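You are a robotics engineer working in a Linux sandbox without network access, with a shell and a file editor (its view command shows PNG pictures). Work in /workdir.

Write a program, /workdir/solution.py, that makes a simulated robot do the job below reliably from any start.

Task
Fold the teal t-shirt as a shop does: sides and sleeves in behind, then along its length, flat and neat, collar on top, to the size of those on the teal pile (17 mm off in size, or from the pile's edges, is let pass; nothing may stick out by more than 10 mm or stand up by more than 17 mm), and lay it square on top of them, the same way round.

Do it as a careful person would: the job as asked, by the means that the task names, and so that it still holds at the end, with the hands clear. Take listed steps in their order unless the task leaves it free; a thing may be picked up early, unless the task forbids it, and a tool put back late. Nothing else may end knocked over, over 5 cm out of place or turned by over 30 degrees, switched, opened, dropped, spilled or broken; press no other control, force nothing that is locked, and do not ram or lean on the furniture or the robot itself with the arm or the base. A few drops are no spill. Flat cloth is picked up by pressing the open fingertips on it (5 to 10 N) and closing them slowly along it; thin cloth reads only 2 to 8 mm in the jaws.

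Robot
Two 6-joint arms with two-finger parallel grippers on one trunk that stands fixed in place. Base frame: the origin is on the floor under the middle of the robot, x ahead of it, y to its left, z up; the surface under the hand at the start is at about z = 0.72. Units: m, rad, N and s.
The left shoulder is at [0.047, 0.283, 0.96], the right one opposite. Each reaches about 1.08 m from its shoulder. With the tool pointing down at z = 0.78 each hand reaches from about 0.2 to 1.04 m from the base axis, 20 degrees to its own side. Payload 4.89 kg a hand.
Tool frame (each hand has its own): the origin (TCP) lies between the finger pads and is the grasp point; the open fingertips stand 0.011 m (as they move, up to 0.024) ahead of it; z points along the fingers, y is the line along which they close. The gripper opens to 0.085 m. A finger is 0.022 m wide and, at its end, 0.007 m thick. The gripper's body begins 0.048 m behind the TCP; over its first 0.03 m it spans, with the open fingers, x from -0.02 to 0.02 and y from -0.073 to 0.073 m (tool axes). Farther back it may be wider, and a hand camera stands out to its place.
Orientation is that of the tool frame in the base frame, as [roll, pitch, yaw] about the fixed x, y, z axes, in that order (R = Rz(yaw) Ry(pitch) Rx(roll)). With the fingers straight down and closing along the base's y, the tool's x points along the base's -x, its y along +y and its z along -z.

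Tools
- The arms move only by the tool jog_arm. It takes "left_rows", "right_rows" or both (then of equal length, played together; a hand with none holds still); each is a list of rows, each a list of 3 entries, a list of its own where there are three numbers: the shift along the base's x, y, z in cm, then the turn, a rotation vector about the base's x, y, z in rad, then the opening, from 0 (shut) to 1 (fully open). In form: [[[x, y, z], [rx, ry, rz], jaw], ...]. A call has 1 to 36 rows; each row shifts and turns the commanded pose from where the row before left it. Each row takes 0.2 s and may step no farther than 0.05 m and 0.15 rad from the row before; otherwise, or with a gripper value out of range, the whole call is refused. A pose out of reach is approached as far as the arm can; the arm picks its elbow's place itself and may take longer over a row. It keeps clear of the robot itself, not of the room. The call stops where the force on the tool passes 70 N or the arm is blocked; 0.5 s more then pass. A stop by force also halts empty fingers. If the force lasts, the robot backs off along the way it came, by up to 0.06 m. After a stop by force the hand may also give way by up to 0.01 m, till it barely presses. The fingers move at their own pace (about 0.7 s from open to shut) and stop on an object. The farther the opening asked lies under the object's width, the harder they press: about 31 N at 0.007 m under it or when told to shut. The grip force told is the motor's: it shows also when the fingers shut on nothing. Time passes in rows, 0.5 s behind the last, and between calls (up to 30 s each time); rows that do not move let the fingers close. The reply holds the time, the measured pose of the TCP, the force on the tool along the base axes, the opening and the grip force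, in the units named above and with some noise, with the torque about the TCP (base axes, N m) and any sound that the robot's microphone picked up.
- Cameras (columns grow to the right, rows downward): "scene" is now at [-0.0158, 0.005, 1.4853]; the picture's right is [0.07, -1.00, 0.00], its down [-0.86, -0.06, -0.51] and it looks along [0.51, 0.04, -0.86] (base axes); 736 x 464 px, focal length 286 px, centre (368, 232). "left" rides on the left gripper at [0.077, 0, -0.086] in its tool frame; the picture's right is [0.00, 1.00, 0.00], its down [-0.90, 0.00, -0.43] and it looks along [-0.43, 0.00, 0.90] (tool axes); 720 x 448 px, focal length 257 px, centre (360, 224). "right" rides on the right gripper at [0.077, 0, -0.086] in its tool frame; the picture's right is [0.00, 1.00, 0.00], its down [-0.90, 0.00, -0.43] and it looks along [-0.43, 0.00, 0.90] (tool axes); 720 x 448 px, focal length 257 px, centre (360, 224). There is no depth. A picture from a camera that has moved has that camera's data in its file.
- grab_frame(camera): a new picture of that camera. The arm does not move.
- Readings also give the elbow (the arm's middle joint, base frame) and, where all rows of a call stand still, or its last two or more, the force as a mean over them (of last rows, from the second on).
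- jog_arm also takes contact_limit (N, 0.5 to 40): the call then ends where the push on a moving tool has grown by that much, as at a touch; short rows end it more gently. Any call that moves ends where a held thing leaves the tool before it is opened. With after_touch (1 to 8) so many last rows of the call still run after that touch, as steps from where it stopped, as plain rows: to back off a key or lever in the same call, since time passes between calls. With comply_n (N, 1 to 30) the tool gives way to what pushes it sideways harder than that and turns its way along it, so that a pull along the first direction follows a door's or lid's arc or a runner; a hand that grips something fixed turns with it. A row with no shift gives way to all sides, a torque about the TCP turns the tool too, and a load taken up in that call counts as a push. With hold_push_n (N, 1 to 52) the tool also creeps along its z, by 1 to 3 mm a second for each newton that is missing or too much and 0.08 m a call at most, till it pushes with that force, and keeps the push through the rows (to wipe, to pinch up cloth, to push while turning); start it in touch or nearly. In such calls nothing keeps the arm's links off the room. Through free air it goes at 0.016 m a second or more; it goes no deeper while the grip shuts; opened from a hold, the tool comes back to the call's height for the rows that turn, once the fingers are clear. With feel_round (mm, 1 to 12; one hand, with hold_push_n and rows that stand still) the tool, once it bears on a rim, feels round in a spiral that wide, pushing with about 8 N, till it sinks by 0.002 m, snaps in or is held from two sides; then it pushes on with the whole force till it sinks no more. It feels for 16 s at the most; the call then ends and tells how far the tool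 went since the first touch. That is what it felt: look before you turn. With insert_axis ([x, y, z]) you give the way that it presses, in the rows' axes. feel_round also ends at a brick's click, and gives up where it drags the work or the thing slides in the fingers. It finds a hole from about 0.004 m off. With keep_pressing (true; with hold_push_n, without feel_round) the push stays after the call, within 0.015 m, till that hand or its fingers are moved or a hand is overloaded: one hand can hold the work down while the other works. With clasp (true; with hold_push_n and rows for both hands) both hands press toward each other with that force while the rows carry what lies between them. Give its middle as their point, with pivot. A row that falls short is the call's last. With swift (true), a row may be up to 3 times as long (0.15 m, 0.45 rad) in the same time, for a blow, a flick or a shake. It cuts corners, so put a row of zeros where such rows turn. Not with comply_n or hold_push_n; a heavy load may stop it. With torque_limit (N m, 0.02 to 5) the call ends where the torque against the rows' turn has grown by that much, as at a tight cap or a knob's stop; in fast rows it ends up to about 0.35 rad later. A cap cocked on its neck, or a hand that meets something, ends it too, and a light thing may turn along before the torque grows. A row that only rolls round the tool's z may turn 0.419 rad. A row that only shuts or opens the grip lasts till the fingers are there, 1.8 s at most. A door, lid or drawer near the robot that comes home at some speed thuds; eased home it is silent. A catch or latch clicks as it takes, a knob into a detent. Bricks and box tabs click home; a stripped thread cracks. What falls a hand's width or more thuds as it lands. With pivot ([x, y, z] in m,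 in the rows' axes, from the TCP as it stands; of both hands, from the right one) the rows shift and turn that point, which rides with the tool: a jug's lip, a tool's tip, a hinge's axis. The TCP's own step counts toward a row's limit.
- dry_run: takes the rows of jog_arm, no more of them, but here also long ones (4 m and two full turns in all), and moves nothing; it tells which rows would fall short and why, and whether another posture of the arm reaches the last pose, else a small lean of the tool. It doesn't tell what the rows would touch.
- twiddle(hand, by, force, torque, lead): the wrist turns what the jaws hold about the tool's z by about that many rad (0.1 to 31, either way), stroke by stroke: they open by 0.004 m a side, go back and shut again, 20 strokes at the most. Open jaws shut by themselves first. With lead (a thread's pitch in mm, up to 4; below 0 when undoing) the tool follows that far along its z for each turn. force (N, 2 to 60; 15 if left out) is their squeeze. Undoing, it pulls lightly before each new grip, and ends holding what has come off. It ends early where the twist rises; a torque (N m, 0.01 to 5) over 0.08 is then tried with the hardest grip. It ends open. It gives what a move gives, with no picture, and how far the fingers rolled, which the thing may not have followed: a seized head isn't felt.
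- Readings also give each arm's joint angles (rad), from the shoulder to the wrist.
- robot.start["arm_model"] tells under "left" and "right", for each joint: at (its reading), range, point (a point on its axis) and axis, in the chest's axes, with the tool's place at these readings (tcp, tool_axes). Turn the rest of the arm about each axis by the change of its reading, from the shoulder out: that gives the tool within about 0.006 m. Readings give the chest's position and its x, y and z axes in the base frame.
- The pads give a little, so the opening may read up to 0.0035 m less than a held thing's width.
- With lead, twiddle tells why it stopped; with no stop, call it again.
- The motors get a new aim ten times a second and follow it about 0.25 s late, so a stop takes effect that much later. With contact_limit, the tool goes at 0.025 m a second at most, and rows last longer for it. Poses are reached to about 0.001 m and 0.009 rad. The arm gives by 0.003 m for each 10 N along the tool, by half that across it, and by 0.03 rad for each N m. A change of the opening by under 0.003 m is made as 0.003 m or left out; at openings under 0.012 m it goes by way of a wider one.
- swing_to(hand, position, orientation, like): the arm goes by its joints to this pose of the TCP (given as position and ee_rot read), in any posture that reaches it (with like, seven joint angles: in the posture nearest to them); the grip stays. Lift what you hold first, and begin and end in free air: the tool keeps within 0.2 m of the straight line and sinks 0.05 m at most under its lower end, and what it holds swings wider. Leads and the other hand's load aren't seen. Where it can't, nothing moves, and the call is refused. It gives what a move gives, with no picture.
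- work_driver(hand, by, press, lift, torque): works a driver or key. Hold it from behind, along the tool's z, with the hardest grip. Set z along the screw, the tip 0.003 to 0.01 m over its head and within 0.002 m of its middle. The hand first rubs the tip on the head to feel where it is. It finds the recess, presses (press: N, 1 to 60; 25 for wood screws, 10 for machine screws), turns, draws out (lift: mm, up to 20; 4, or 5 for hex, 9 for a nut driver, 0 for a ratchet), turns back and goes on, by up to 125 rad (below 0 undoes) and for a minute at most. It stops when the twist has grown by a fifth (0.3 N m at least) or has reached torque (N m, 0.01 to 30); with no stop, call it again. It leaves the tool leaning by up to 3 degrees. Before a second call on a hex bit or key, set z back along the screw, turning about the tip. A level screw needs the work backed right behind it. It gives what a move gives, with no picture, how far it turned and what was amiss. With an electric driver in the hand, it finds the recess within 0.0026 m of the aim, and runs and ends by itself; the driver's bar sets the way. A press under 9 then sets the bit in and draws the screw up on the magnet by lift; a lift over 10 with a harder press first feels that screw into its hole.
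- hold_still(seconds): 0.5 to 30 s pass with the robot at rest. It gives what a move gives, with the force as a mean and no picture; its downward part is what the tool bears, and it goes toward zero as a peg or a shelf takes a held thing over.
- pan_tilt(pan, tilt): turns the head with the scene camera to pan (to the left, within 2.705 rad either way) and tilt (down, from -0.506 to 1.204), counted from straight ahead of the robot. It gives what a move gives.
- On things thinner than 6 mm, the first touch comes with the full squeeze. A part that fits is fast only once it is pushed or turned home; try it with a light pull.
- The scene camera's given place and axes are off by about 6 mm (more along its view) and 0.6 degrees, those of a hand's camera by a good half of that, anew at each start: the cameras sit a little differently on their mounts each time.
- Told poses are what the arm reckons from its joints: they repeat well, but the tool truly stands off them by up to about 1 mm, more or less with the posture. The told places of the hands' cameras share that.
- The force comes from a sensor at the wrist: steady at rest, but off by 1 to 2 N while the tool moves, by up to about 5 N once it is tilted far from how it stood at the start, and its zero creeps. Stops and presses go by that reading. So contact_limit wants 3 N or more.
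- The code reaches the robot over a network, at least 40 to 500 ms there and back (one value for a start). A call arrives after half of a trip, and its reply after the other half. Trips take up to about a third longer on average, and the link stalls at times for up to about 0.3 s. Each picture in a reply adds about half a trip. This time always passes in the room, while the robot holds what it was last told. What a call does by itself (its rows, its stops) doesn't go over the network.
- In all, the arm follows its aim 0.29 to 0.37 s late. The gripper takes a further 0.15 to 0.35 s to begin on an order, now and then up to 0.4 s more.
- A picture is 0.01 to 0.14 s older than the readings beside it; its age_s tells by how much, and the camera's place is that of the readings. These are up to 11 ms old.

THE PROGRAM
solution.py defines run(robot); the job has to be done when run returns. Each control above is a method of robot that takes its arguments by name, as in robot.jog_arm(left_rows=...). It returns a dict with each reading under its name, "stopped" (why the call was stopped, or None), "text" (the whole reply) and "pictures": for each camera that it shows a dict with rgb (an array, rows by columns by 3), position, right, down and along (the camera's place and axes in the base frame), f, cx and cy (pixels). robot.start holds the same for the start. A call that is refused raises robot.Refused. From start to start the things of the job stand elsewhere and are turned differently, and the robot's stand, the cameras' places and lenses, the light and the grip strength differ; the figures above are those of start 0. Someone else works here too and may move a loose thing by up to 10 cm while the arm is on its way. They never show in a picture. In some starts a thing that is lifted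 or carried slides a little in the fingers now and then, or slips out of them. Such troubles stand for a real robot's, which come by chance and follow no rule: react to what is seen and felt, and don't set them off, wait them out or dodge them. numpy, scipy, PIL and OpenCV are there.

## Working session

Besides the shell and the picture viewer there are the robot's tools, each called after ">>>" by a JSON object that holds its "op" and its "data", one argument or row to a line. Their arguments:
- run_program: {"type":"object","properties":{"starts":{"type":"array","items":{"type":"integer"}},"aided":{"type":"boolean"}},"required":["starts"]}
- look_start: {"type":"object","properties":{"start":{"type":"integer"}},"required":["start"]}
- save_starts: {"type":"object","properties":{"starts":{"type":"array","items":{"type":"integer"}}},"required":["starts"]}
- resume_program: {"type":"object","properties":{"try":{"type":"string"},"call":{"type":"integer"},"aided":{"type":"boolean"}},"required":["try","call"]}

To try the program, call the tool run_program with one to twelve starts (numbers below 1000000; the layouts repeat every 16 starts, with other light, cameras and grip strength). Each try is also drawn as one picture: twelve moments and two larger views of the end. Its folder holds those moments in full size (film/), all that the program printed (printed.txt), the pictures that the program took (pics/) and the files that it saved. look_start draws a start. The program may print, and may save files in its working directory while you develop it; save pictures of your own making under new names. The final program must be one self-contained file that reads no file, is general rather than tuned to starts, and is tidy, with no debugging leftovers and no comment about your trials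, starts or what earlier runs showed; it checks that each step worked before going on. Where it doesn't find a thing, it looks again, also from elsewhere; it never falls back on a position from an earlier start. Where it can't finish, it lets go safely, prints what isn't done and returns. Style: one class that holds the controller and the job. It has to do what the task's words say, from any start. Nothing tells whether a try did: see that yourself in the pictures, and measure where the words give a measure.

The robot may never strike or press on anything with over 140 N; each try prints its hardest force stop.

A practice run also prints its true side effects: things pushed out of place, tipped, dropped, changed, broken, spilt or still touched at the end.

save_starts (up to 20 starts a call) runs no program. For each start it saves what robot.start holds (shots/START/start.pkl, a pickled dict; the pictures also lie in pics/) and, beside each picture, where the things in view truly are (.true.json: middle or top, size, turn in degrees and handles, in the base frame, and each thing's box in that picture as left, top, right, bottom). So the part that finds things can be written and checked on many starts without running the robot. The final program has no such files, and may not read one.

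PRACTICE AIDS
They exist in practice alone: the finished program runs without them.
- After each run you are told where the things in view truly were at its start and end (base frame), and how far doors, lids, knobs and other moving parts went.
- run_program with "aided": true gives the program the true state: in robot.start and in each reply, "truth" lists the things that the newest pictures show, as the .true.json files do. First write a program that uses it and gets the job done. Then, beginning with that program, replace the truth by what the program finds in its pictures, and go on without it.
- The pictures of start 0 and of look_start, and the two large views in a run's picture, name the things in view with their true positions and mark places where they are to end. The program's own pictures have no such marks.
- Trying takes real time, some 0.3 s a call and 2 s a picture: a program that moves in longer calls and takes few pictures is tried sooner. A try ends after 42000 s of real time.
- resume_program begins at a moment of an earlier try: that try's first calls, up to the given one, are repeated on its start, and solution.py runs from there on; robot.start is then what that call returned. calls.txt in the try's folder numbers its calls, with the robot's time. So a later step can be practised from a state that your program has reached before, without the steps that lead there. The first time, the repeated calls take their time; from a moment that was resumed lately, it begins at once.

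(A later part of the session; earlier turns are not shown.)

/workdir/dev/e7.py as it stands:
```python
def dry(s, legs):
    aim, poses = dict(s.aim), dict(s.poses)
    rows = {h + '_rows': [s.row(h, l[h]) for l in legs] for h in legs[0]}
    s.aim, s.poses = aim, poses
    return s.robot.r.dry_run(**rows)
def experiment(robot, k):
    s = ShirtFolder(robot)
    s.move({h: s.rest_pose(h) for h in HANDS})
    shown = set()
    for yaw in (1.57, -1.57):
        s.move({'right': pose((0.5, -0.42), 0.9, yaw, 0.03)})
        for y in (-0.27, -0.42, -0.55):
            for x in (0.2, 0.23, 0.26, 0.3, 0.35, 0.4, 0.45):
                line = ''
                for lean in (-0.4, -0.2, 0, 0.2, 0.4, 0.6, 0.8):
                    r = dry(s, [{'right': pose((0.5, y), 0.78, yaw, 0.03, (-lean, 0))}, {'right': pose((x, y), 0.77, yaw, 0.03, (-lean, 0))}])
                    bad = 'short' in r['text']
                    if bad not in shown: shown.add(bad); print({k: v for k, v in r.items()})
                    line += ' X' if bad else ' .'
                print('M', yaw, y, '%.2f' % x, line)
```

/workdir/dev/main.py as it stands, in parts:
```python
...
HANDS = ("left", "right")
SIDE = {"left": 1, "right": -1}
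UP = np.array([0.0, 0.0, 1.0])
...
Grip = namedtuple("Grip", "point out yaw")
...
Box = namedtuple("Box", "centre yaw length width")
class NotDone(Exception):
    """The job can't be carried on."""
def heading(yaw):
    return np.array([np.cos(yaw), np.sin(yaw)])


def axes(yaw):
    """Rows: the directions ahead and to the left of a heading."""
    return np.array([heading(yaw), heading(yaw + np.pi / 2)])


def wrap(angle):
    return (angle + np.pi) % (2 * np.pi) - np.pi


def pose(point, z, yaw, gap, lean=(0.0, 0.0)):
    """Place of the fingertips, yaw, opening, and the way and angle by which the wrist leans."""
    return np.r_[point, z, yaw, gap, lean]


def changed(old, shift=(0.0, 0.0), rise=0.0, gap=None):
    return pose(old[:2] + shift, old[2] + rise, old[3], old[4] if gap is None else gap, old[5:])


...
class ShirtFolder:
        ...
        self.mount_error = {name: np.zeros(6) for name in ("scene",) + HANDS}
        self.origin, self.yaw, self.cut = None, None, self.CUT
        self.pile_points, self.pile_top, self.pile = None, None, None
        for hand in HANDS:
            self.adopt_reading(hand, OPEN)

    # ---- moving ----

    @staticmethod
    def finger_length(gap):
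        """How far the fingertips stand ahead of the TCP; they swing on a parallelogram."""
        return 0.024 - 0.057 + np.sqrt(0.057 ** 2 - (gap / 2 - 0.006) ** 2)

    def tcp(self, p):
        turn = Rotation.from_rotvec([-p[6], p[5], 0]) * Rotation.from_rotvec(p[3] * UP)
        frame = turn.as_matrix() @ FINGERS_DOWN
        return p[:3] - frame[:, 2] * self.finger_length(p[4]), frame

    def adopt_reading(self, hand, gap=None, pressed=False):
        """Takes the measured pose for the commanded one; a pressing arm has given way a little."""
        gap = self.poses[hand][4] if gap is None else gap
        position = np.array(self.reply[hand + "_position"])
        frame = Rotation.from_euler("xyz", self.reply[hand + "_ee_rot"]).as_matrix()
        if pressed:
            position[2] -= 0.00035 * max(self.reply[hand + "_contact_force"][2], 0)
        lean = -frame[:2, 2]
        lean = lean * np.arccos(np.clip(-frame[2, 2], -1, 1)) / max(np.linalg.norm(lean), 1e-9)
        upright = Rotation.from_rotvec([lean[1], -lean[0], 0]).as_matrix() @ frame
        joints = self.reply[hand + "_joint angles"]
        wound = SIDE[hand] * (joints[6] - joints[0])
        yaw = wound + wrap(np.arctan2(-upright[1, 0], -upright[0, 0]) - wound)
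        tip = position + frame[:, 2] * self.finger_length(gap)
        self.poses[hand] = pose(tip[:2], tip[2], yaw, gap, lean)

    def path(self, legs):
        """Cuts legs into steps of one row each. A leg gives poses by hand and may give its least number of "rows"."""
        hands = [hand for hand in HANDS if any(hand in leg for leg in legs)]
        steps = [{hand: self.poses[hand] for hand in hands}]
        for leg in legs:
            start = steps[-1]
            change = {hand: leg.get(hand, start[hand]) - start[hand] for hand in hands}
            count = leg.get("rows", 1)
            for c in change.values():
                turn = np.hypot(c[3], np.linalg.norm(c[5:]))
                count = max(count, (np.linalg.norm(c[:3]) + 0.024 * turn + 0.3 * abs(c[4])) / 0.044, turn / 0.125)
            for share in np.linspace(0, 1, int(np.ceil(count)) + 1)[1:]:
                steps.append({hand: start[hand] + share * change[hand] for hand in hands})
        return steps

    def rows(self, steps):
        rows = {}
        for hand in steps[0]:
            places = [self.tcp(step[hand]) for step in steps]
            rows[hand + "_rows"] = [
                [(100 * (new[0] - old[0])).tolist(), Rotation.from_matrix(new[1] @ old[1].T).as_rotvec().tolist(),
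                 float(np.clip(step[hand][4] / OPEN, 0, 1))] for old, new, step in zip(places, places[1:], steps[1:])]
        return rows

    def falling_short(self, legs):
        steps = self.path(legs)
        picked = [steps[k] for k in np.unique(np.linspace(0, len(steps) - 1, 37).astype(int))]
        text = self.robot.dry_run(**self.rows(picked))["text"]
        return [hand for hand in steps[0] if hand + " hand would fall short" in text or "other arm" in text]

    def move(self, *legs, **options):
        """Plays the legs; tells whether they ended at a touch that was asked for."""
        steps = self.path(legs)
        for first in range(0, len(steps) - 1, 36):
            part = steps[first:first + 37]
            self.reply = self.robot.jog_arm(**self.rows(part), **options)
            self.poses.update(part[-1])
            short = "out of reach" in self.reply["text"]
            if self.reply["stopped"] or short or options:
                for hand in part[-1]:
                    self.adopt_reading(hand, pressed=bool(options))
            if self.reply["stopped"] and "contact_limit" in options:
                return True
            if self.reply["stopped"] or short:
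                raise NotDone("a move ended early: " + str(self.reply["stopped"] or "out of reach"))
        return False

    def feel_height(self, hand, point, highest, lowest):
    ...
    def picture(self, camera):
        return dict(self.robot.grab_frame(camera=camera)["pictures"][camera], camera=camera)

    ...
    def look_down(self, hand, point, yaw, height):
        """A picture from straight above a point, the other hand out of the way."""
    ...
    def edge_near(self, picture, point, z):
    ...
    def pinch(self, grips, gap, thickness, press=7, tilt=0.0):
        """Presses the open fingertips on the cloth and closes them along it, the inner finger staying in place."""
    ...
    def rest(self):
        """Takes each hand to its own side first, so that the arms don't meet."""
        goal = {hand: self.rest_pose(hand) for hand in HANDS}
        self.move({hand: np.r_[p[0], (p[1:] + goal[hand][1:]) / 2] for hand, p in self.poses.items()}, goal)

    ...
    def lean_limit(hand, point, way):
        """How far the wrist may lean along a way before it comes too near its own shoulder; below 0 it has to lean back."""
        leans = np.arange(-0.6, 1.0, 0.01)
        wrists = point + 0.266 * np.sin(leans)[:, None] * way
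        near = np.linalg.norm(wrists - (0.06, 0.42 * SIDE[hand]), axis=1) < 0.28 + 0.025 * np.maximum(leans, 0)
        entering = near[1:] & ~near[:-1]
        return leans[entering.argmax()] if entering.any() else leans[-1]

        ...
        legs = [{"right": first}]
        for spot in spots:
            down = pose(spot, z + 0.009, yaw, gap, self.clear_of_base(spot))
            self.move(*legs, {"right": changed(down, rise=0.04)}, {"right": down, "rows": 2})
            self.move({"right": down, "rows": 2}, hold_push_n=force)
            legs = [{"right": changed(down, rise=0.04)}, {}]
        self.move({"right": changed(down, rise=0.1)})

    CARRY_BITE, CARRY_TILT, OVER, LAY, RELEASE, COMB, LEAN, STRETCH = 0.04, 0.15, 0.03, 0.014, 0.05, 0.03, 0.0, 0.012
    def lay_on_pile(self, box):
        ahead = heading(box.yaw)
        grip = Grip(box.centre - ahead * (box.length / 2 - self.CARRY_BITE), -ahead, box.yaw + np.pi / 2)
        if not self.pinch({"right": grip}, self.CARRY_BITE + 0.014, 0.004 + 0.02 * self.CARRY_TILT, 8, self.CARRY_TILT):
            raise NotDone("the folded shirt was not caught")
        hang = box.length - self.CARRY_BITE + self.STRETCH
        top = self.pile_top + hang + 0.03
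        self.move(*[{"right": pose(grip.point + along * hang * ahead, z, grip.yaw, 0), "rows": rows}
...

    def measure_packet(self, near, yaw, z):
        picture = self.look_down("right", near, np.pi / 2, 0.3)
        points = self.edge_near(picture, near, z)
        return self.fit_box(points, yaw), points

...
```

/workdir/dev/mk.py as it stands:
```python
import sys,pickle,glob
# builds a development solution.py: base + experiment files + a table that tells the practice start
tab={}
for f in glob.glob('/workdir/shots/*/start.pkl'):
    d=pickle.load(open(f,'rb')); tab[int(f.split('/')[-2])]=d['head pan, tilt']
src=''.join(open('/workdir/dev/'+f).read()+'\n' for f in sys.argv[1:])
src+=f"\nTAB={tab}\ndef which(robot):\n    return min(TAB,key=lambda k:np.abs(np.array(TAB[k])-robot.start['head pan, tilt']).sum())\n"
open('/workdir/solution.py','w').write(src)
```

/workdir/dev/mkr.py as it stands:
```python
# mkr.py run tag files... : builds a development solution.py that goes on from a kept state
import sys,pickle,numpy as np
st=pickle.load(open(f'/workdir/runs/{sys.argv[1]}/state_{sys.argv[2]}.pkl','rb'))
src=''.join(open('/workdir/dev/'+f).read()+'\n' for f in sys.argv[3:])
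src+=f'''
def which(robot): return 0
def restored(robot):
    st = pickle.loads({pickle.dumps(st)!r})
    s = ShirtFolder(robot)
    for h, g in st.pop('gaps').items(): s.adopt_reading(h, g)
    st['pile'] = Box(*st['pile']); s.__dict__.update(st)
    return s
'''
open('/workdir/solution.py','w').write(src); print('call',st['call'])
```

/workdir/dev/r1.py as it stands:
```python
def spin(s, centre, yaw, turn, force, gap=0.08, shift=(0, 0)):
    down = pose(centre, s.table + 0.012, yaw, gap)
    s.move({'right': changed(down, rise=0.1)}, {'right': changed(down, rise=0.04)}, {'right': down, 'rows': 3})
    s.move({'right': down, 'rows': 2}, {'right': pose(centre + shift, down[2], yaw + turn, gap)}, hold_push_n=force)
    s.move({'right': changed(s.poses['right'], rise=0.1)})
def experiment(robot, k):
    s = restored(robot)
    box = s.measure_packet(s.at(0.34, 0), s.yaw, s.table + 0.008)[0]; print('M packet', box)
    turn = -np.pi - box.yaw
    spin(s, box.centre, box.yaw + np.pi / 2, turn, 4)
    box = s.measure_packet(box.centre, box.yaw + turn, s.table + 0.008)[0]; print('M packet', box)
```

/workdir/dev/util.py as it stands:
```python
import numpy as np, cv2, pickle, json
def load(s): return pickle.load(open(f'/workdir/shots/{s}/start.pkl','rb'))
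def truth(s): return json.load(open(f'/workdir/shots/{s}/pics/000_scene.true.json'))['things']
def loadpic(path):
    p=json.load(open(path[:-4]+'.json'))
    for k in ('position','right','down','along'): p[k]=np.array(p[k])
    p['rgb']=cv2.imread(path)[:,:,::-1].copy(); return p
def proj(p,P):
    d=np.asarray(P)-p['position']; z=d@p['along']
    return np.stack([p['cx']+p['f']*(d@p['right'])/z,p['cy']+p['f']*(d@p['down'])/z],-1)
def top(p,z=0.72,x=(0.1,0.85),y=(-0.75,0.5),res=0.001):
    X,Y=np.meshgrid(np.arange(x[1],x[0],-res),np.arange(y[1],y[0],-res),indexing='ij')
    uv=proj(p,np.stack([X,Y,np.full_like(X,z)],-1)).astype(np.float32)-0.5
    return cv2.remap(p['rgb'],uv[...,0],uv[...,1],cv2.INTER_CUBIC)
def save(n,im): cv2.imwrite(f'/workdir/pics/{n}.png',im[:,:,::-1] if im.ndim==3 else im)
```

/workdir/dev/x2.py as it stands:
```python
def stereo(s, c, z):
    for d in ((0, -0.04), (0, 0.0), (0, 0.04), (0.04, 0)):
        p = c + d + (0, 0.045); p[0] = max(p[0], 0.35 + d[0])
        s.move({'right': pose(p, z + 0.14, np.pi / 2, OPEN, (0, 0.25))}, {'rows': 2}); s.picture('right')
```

```bash
cd /workdir; python3 - <<'E'
s=open('dev/main.py').read()
s=s.replace('''            if self.reply["stopped"] and "contact_limit" in options:
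                return True
''','''            if self.reply["stopped"] and "contact_limit" in options:
                return True
            if "left the tool" in str(self.reply["stopped"]) and all(p[4] > 0 for p in steps[-1].values()):
                return self.move(*legs, **options)
''')
open('dev/main.py','w').write(s)
E
python3 dev/mkr.py 014_start15 packet main.py trace.py x2.py r1.py
```

```text
call 67
```

>>> {"op": "resume_program", "data": {
  "try": "014_start15",
  "call": 67,
  "aided": true
}}

```text
start 15: the program ran to its end; ended at 178 s after 7 calls; force stops 0; side effects: none; picture: runs/015_start15/film.png
truly, at the start (base frame, m): teal t-shirt middle [0.446, -0.1, 0.722], its own corners (two of the hem, then the upper outer ends) [[0.171, -0.177, 0.722], [0.286, 0.136, 0.722], [0.64, 0.097, 0.723], [0.466, -0.376, 0.723]], the middle of its top edge [0.636, -0.17, 0.722], 100% lying open; folded teal t-shirt middle [0.466, -0.547, 0.751], turned -113.0 degrees; folded teal t-shirt middle [0.46, -0.549, 0.73], turned -116.0 degrees
truly, at the end (base frame, m): teal t-shirt middle [0.481, -0.123, 0.731], its own corners (two of the hem, then the upper outer ends) [[0.36, -0.103, 0.725], [0.374, -0.177, 0.723], [0.456, -0.082, 0.725], [0.462, -0.172, 0.729]], the middle of its top edge [0.377, -0.143, 0.722], 27% lying open
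```

```bash
cd /workdir; d=$(ls -d runs/* | tail -1); echo $d; grep -v TRUE $d/printed.txt | cut -c1-200 | head -20; grep -o "'top_z': [0-9.]*" $d/printed.txt; cd dev; python3 tv.py 015 2 0.0008 0.16 0.15 measure_packet:0:0.73 measure_packet:1:0.73
```

```text
runs/015_start15
#1 jog_arm measure_packet/look_down t=160.2 real=1  | l [0.4804, 0.3603, 1.0111] F[0.3, -0.1, -0.5] g0.0853 0.1 | r [0.4624, -0.0654, 1.031] F[-0.3, 0.3, 0.5] g0.0853 0.0
#2 grab_frame measure_packet/look_down t=None real=2 
M packet Box(centre=array([ 0.4684, -0.1196]), yaw=np.float64(-0.34566420419576716), length=np.float64(0.22128686248183643), width=np.float64(0.19363662279518543))
#3 jog_arm experiment/spin t=163.7 real=9  | r [0.4692, -0.1199, 0.7455] F[-0.4, -0.2, 0.1] g0.0811 0.0
#4 jog_arm experiment/spin t=169.7 real=85  | r [0.4693, -0.1197, 0.7401] F[-0.9, 0.8, 4.9] g0.0809 1.6
#5 jog_arm experiment/spin t=171.2 real=99  | r [0.4688, -0.12, 0.8389] F[-0.8, -0.3, -0.1] g0.0803 0.1
#6 jog_arm measure_packet/look_down t=177.8 real=102  | l [0.4805, 0.3604, 1.011] F[0.3, 0.0, -0.5] g0.0853 0.1 | r [0.4694, -0.0724, 1.0309] F[0.0, 0.8, -0.2] g0.0832 0.0
#7 grab_frame measure_packet/look_down t=None real=103 
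M packet Box(centre=array([ 0.4739, -0.1239]), yaw=np.float64(-2.974846697231117), length=np.float64(0.22264108090698015), width=np.float64(0.1934664139990588))
                                                                                                                                                                                                        
'top_z': 0.757
'top_z': 0.756
```

View /workdir/pics/t.png

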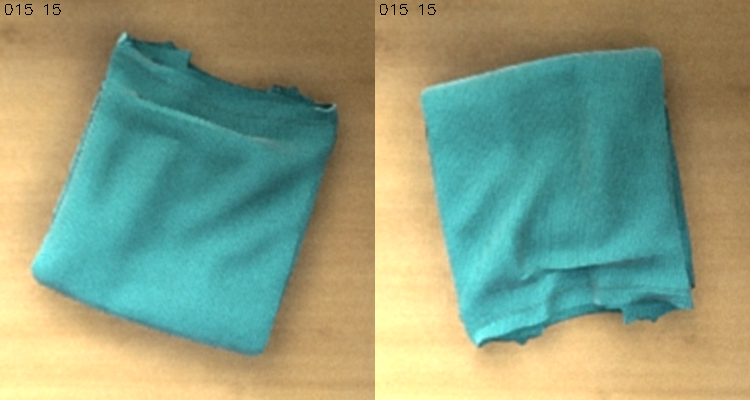

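```bash
cd /workdir; python3 - <<'E'
s=open('dev/main.py').read()
a=s.index("    CARRY_BITE, CARRY_TILT"); b=s.index("    def measure_packet")
s=s[:a]+'''    @staticmethod
    def left_arm_span(p):
        """Distance from the left shoulder to the first wrist joint in a pose; the arm has 0.817 m."""
        up = Rotation.from_rotvec([-p[6], p[5], 0]).apply(UP)
        wrist = p[:3] + 0.266 * up - (0.06, 0.42, 0.96)
        distance = np.linalg.norm(wrist[:2])
        plane = heading(np.arctan2(wrist[1], wrist[0]) + np.arcsin(0.127 / distance))
        link = np.array([up[2], -up[:2] @ plane])
        return np.linalg.norm([np.sqrt(distance ** 2 - 0.127 ** 2), wrist[2]] - 0.1 * link / np.linalg.norm(link))

    SPIN_FORCE, SPIN_AT, SPIN_YAW = 4, 0.0, np.pi / 2
    def turn_round(self, box):
        """Spins the folded shirt under two fingertips until its collar points at the robot."""
        turn = -np.pi - box.yaw - 0.15
        down = pose(box.centre + self.SPIN_AT * heading(box.yaw), self.table + 0.012, box.yaw + self.SPIN_YAW, 0.08)
        goal = pose((min(down[0], self.far_limit - 0.23), down[1]), down[2], down[3] + turn, 0.08)
        self.move({"right": changed(down, rise=0.1)}, {"right": changed(down, rise=0.04)}, {"right": down, "rows": 3})
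        self.move({"right": down, "rows": 2}, {"right": goal}, hold_push_n=self.SPIN_FORCE)
        self.move({"right": changed(goal, rise=0.1)})
        return self.measure_packet(goal[:2], np.pi, self.table + 0.008)[0]

    CARRY_BITE, CARRY_TILT, CARRY_V, CARRY_PRESS = 0.035, 0.18, 0.062, 8
    OVER, LAY, RELEASE, COMB, LEAN, STRETCH = 0.015, 0.014, 0.045, 0.02, 0.9, 0.005
    def over_pile(self, box, along, rise, gap=0.0):
        """Both hands holding the fold, so far ahead of where they are to end and so high above the pile."""
        ahead, left = axes(self.pile.yaw)
        middle = self.pile.centre + ahead * (self.CARRY_BITE - self.STRETCH - box.length / 2 + along - gap / 2)
        points = {hand: middle + SIDE[hand] * (self.CARRY_V + 0.001) * left for hand in HANDS}
        lean = min(self.lean_limit("right", points["right"], -ahead), self.LEAN)
        z = self.pile_top + rise + gap / 2 * abs(np.sin(lean))
        way = points["right"] - (0.06, -0.42)
        wound_up = 3.0 + np.arctan2(way[1], way[0]) - np.arcsin(min(0.127 / np.linalg.norm(way), 0.46))
        leg = {"right": pose(points["right"], z, min(self.pile.yaw + np.pi / 2, wound_up), gap, -lean * ahead)}
        for aside in np.arange(0, 0.9, 0.02):
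            leg["left"] = pose(points["left"], z, self.pile.yaw - np.pi / 2, gap, aside * left - lean * ahead)
            if self.left_arm_span(leg["left"]) < 0.808:
                break
        return leg

    def laying_legs(self, box):
        hang = box.length - self.CARRY_BITE + 0.012
        legs = [dict(self.over_pile(box, hang + self.OVER, hang + 0.025), rows=14), {"rows": 3}]
        for share in np.linspace(0, 1, 11):
            x, z = (np.sin(share * np.pi / 2) + share) / 2, (np.cos(share * np.pi / 2) + 1 - share) / 2
            legs.append(self.over_pile(box, self.OVER + hang * (1 - x), 0.024 + (hang - 0.032) * z))
        return legs + [dict(self.over_pile(box, 0, 0.022), rows=2), self.over_pile(box, 0, self.LAY)]

    def lay_on_pile(self, box):
        out, left = axes(box.yaw - np.pi)
        yaw = wrap(box.yaw - np.pi)
        grips = {hand: Grip(box.centre + out * (box.length / 2 - self.CARRY_BITE) + SIDE[hand] * self.CARRY_V * left, out, yaw - SIDE[hand] * np.pi / 2) for hand in HANDS}
        if not self.pinch(grips, self.CARRY_BITE + 0.014, 0.004 + 0.02 * self.CARRY_TILT, self.CARRY_PRESS, self.CARRY_TILT):
            raise NotDone("the folded shirt was not caught")
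        hang = box.length - self.CARRY_BITE + 0.012
        self.move(*[dict({hand: pose(g.point - along * hang * out, z, g.yaw, 0) for hand, g in grips.items()}, rows=rows)
                    for along, z, rows in ((0.33, self.table + 0.56 * hang, 5), (0.7, self.table + 0.94 * hang, 4), (0.7, self.pile_top + hang + 0.025, 3))])
        self.picture('scene')
        legs = self.laying_legs(box)
        self.move(*legs[:2]); self.picture('scene'); self.picture('left')
        self.move(*legs[2:])
        self.picture('right')
        gap = self.RELEASE - self.COMB / 2
        self.move(dict(self.over_pile(box, 0, self.LAY, self.RELEASE), rows=4), {"rows": 2},
                  dict(self.over_pile(box, -self.COMB, self.LAY + 0.012, gap), rows=3), self.over_pile(box, -self.COMB, 0.12, gap))

'''+s[b:]
s=s.replace('''        picture = self.look_down("right", near, np.pi / 2, 0.3)
        points = self.edge_near(picture, near, z)''','''        picture = self.look_down("right", near, 0.0, 0.3)
        points = self.edge_near(picture, near, z)''')
open('dev/main.py','w').write(s)
E
cd dev; cat > t5.py <<'E'
from util import *
from main import *
for k in range(16):
    class R: start=load(k)
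    s=ShirtFolder(R); t=truth(k)[1]; s.pile=Box(np.array(t['centre'][:2]),np.radians(t['yaw']+90),0.225,0.182); s.pile_top=0.76
    legs=[l for l in s.laying_legs(s.pile) if 'left' in l]; A=axes(s.pile.yaw)
    print(k,' '.join('%.2f/%.2f'%tuple(A@l['left'][5:]*(-1,1)) for l in [legs[i] for i in (0,1,3,5,7,9,-1)]),'span %.3f'%max(s.left_arm_span(l['left']) for l in legs), 'yawcap %.2f'%(legs[-1]['right'][3]-s.pile.yaw-np.pi/2))
E
python3 t5.py
```

```text
0 0.54/-0.00 0.54/-0.00 0.34/-0.00 0.17/-0.00 0.03/-0.00 -0.10/0.00 -0.25/0.00 span 0.807 yawcap 0.00
1 0.75/-0.00 0.75/-0.00 0.53/-0.00 0.35/-0.00 0.20/-0.00 0.09/-0.00 -0.06/0.00 span 0.735 yawcap 0.00
2 0.52/-0.00 0.52/-0.00 0.33/-0.00 0.16/-0.00 0.01/-0.00 -0.12/0.00 -0.27/0.00 span 0.623 yawcap 0.00
3 0.90/0.04 0.90/0.02 0.90/-0.00 0.79/-0.00 0.60/-0.00 0.47/-0.00 0.32/-0.00 span 0.808 yawcap 0.00
4 0.64/0.00 0.64/0.00 0.44/0.00 0.26/0.00 0.11/0.00 -0.01/-0.00 -0.16/-0.00 span 0.734 yawcap 0.00
5 0.90/-0.00 0.90/-0.00 0.90/-0.00 0.84/-0.00 0.65/-0.00 0.51/-0.00 0.36/-0.00 span 0.806 yawcap 0.00
6 0.80/0.00 0.80/0.00 0.57/0.00 0.39/0.00 0.24/0.00 0.12/0.00 -0.02/-0.00 span 0.778 yawcap 0.00
7 0.90/-0.00 0.90/-0.00 0.78/-0.00 0.57/-0.00 0.41/-0.00 0.28/-0.00 0.14/-0.00 span 0.786 yawcap 0.00
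8 0.78/0.00 0.78/0.00 0.56/0.00 0.38/0.00 0.22/0.00 0.10/0.00 -0.04/-0.00 span 0.709 yawcap 0.00
9 0.90/0.24 0.90/0.22 0.90/0.28 0.88/0.32 0.78/0.36 0.78/0.42 0.90/0.66 span 0.807 yawcap -0.13
10 0.90/0.10 0.90/0.06 0.72/-0.00 0.52/-0.00 0.36/-0.00 0.24/-0.00 0.10/-0.00 span 0.808 yawcap 0.00
11 0.90/-0.00 0.90/-0.00 0.80/-0.00 0.59/-0.00 0.42/-0.00 0.30/-0.00 0.15/-0.00 span 0.684 yawcap 0.00
12 0.90/-0.00 0.90/-0.00 0.69/-0.00 0.49/-0.00 0.33/-0.00 0.21/-0.00 0.07/-0.00 span 0.799 yawcap 0.00
13 0.68/-0.00 0.68/-0.00 0.48/-0.00 0.30/-0.00 0.15/-0.00 0.04/-0.00 -0.11/0.00 span 0.668 yawcap 0.00
14 0.90/0.00 0.90/0.00 0.90/0.00 0.78/0.00 0.60/0.00 0.46/0.00 0.32/0.00 span 0.773 yawcap 0.00
15 0.90/0.88 0.90/0.88 0.88/0.26 0.65/0.14 0.48/0.06 0.35/0.02 0.21/0.00 span 0.818 yawcap 0.00
```

```bash
cd /workdir; python3 - <<'E'
s=open('dev/main.py').read()
s=s.replace('''        lean = min(self.lean_limit("right", points["right"], -ahead), self.LEAN)
''','''        over_mount = 5 * (min(point[0] for point in points.values()) - self.MOUNT_EDGE - 0.05)
        lean = min(self.lean_limit("right", points["right"], -ahead), over_mount, self.END_LEAN + 3.5 * along, self.LEAN)
''').replace("for aside in np.arange(0, 0.9, 0.02):","for aside in np.arange(0, 0.36, 0.02):").replace("    def over_pile(","    END_LEAN = 0.3\n    def over_pile(")
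s=s.replace('''        legs = [dict(self.over_pile(box, hang + self.OVER, hang + 0.025), rows=14), {"rows": 3}]
''','''        farthest = hang + self.OVER
        while self.left_arm_span(self.over_pile(box, farthest, hang + 0.025)["left"]) > 0.81:
            farthest -= 0.002
        print('M farthest', farthest - hang)
        legs = [dict(self.over_pile(box, farthest, hang + 0.025), rows=14), {"rows": 3}]
''').replace("self.over_pile(box, self.OVER + hang * (1 - x), 0.024","self.over_pile(box, farthest + x * (0.015 - farthest), 0.024")
open('dev/main.py','w').write(s)
import sys; sys.path.insert(0,'dev')
from util import *
P={k:(truth(k)[1]['centre'][:2],truth(k)[1]['yaw']+90) for k in range(16)}
open('dev/e7.py','w').write(f'P={P}\n'+'''
def experiment(robot, k):
    s = ShirtFolder(robot); s.rest(); s.pile_top = 0.76
    s.move({h: pose((0.42, 0.062 * SIDE[h]), 0.99, -SIDE[h] * np.pi / 2, 0.005) for h in HANDS})
    for k, (c, yaw) in P.items():
        box = s.pile = Box(np.array(c), np.radians(yaw), 0.225, 0.182); gap = s.RELEASE - s.COMB / 2
        legs = s.laying_legs(box) + [s.over_pile(box, 0, s.LAY, s.RELEASE), s.over_pile(box, -s.COMB, s.LAY + 0.012, gap), s.over_pile(box, -s.COMB, 0.12, gap)]
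        steps = s.path(legs); picked = [steps[i] for i in np.unique(np.linspace(0, len(steps) - 1, 37).astype(int))]
        print('D', k, robot.r.dry_run(**s.rows(picked))['text'][:260])
''')
E
python3 dev/mk.py main.py trace.py e7.py
```

```text
(no output)
```

>>> {"op": "run_program", "data": {
  "starts": [3],
  "aided": true
}}

```text
start 3: the program ran to its end; ended at 6 s after 18 calls; force stops 0; side effects: none; picture: runs/016_start3/film.png
truly, at the start (base frame, m): teal t-shirt middle [0.504, 0.003, 0.722], its own corners (two of the hem, then the upper outer ends) [[0.255, -0.136, 0.722], [0.293, 0.195, 0.722], [0.647, 0.241, 0.723], [0.589, -0.261, 0.723]], the middle of its top edge [0.706, -0.02, 0.722], 100% lying open; folded teal t-shirt middle [0.527, -0.438, 0.751], turned -114.0 degrees; folded teal t-shirt middle [0.521, -0.44, 0.73], turned -117.0 degrees
truly, at the end (base frame, m): teal t-shirt middle [0.504, 0.003, 0.722], its own corners (two of the hem, then the upper outer ends) [[0.255, -0.136, 0.722], [0.293, 0.195, 0.722], [0.647, 0.241, 0.723], [0.589, -0.261, 0.723]], the middle of its top edge [0.706, -0.02, 0.722], 100% lying open
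```

```bash
cd /workdir; grep -v "farthest 0.01[45]" runs/016_start3/printed.txt | cut -c1-300 | head -30
```

```text
#1 jog_arm experiment/rest t=2.7 real=1  | l [0.4801, 0.36, 1.0109] F[-0.6, -0.1, -0.4] g0.0851 0.0 | r [0.4804, -0.3598, 1.01] F[0.1, -0.3, 0.0] g0.0851 0.0
#2 jog_arm run/experiment t=5.0 real=3  | l [0.4197, 0.0616, 1.0147] F[0.4, -1.2, -0.6] g0.0046 0.0 | r [0.4194, -0.0613, 1.0144] F[-0.1, 0.2, -0.3] g0.0049 0.1
D 0 every row is in reach
D 1 every row is in reach
D 2 every row is in reach
D 3 every row is in reach
D 4 left hand would fall short: row 34, 35, 36 (row 34: the arm would meet the other arm; short by 0.01 m and 0.0 rad; no clear posture reaches the last pose from here; it does with the tool turned by [0.035, -0.524, 0.0] rad about the base axes)
D 5 every row is in reach
D 6 left hand would fall short: row 24, 26, 28, 30, 32 (row 24: the arm would meet the other arm; short by 0.021 m and 0.052 rad; no clear posture reaches the last pose from here; it does with the tool turned by [0.017, -0.262, 0.0] rad about the base axes)
right 
D 7 every row is in reach
D 8 every row is in reach
D 9 left hand would fall short: row 12, 13, 14 (row 12: the arm would meet the other arm; short by 0.03 m and 0.07 rad; no clear posture reaches the last pose from here; it does with the tool turned by [-0.244, 0.07, -0.052] rad about the base axes)
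right hand wou
D 10 left hand would fall short: row 27, 28 (row 27: the arm would meet the other arm; short by 0.023 m and 0.052 rad; no clear posture reaches the last pose from here; it does with the tool turned by [-0.209, -0.157, 0.0] rad about the base axes)
right hand would 
D 11 every row is in reach
D 12 every row is in reach
D 13 every row is in reach
D 14 every row is in reach
M farthest -0.027000000000000024
D 15 every row is in reach
                                                                                                                                                                                                                                                                                                            
```

```bash
cd /workdir; python3 - <<'E'
s=open('dev/main.py').read()
s=s.replace("wound_up), gap, -lean * ahead)}","wound_up), gap, -self.spread * left - lean * ahead)}").replace("np.arange(0, 0.36, 0.02)","np.arange(self.spread, 0.36, 0.02)").replace("    END_LEAN = 0.3\n","    END_LEAN = 0.3\n    spread = 0.0\n").replace("0.035, 0.18, 0.062, 8","0.035, 0.18, 0.065, 8")
open('dev/main.py','w').write(s)
s=open('dev/e7.py').read()
s=s.replace("    for k, (c, yaw) in P.items():\n","    for k, (c, yaw) in P.items():\n      for s.spread in (0, 0.04, 0.08, 0.12, 0.18, 0.25):\n").replace("        print('D', k, robot.r.dry_run(**s.rows(picked))['text'][:260])\n","        t = robot.r.dry_run(**s.rows(picked))['text']\n        if 'every' in t: break\n      print('D', k, s.spread, t[:300])\n")
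open('dev/e7.py','w').write(s)
E
python3 dev/mk.py main.py trace.py e7.py
```

```text
(no output)
```

>>> {"op": "run_program", "data": {
  "starts": [3],
  "aided": true
}}

```text
start 3: the program ran to its end; ended at 9 s after 43 calls; force stops 0; side effects: none; picture: runs/017_start3/film.png
truly, at the start (base frame, m): teal t-shirt middle [0.504, 0.003, 0.722], its own corners (two of the hem, then the upper outer ends) [[0.255, -0.136, 0.722], [0.293, 0.195, 0.722], [0.647, 0.241, 0.723], [0.589, -0.261, 0.723]], the middle of its top edge [0.706, -0.02, 0.722], 100% lying open; folded teal t-shirt middle [0.527, -0.438, 0.751], turned -114.0 degrees; folded teal t-shirt middle [0.521, -0.44, 0.73], turned -117.0 degrees
truly, at the end (base frame, m): teal t-shirt middle [0.504, 0.003, 0.722], its own corners (two of the hem, then the upper outer ends) [[0.255, -0.136, 0.722], [0.293, 0.195, 0.722], [0.647, 0.241, 0.723], [0.589, -0.261, 0.723]], the middle of its top edge [0.706, -0.02, 0.722], 100% lying open
```

```bash
cd /workdir; grep -v "farthest 0.01[45]" runs/017_start3/printed.txt | grep -v " 0 every" | cut -c1-300 | head -30
```

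```text
#1 jog_arm experiment/rest t=2.7 real=2  | l [0.4801, 0.3601, 1.0104] F[0.2, -0.6, -0.1] g0.0851 0.0 | r [0.4805, -0.3592, 1.0102] F[0.2, -0.1, -0.1] g0.0851 0.0
#2 jog_arm run/experiment t=5.0 real=3  | l [0.4202, 0.0614, 1.014] F[0.4, -1.7, -0.3] g0.0046 0.0 | r [0.4197, -0.0608, 1.0141] F[-0.1, 0.0, -0.4] g0.0049 0.1
D 4 0.25 left hand would fall short: row 33, 34, 35, 36 (row 33: the arm would meet the other arm; short by 0.003 m and 0.017 rad; no clear posture reaches the last pose from here; it does with the tool turned by [0.017, -0.244, 0.07] rad about the base axes)
D 5 0.25 every row is in reach
D 6 0.25 left hand would fall short: row 32, 34, 35 (row 32: the arm would meet the other arm; short by 0.009 m and 0.035 rad; no clear posture reaches the last pose from here; it does with the tool turned by [0.192, -0.175, 0.017] rad about the base axes)
right hand would fall short: row 34, 35 (row 34: the
D 9 0.25 right hand would fall short: row 13, 14, 19, 20, 21 (row 13: joint 6 at its end (1 is at the shoulder); short by 0.008 m and 0.017 rad; another posture of the arm reaches the last pose)
D 10 0.25 left hand would fall short: row 35, 36 (row 35: the arm would meet the other arm; short by 0.012 m and 0.0 rad; no clear posture reaches the last pose from here; it does with the tool turned by [0.157, -0.209, 0.035] rad about the base axes)
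M farthest -0.025000000000000022
                                                                                                                                                                                                                                                                                                            
```

```bash
cd /workdir; ls; ls dev; ls runs | tail -30; wc -l dev/*.py
```

```text
__pycache__
dev
pics
runs
shots
solution.py
start0
air.py
base.py
e1.py
e2.py
e3.py
e4.py
e5.py
e6.py
e7.py
e8.py
lib1.py
main.py
main_v1.py
mk.py
mkr.py
mont.py
pick.py
r1.py
s2.py
sill.py
sum.py
t1.py
t2.py
t3.py
t4.py
t5.py
trace.py
tv.py
util.py
vision.py
x1.py
x2.py
009_start6
009_start7
009_start8
010_start13
010_start15
010_start3
011_start3
012_start13
012_start14
012_start15
012_start2
012_start4
012_start9
013_start15
013_start9
014_start0
014_start1
014_start10
014_start12
014_start13
014_start14
014_start15
014_start2
014_start3
014_start4
014_start5
014_start9
015_start15
016_start3
017_start3
    32 dev/air.py
    84 dev/base.py
    16 dev/e1.py
     5 dev/e2.py
    19 dev/e3.py
    12 dev/e4.py
    17 dev/e5.py
    16 dev/e6.py
    13 dev/e7.py
    22 dev/e8.py
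    40 dev/lib1.py
   629 dev/main.py
   482 dev/main_v1.py
     8 dev/mk.py
    14 dev/mkr.py
     9 dev/mont.py
     6 dev/pick.py
    11 dev/r1.py
    14 dev/s2.py
    14 dev/sill.py
     8 dev/sum.py
    30 dev/t1.py
    25 dev/t2.py
    19 dev/t3.py
    19 dev/t4.py
     7 dev/t5.py
    27 dev/trace.py
    25 dev/tv.py
    15 dev/util.py
    51 dev/vision.py
    31 dev/x1.py
     4 dev/x2.py
  1724 total
```

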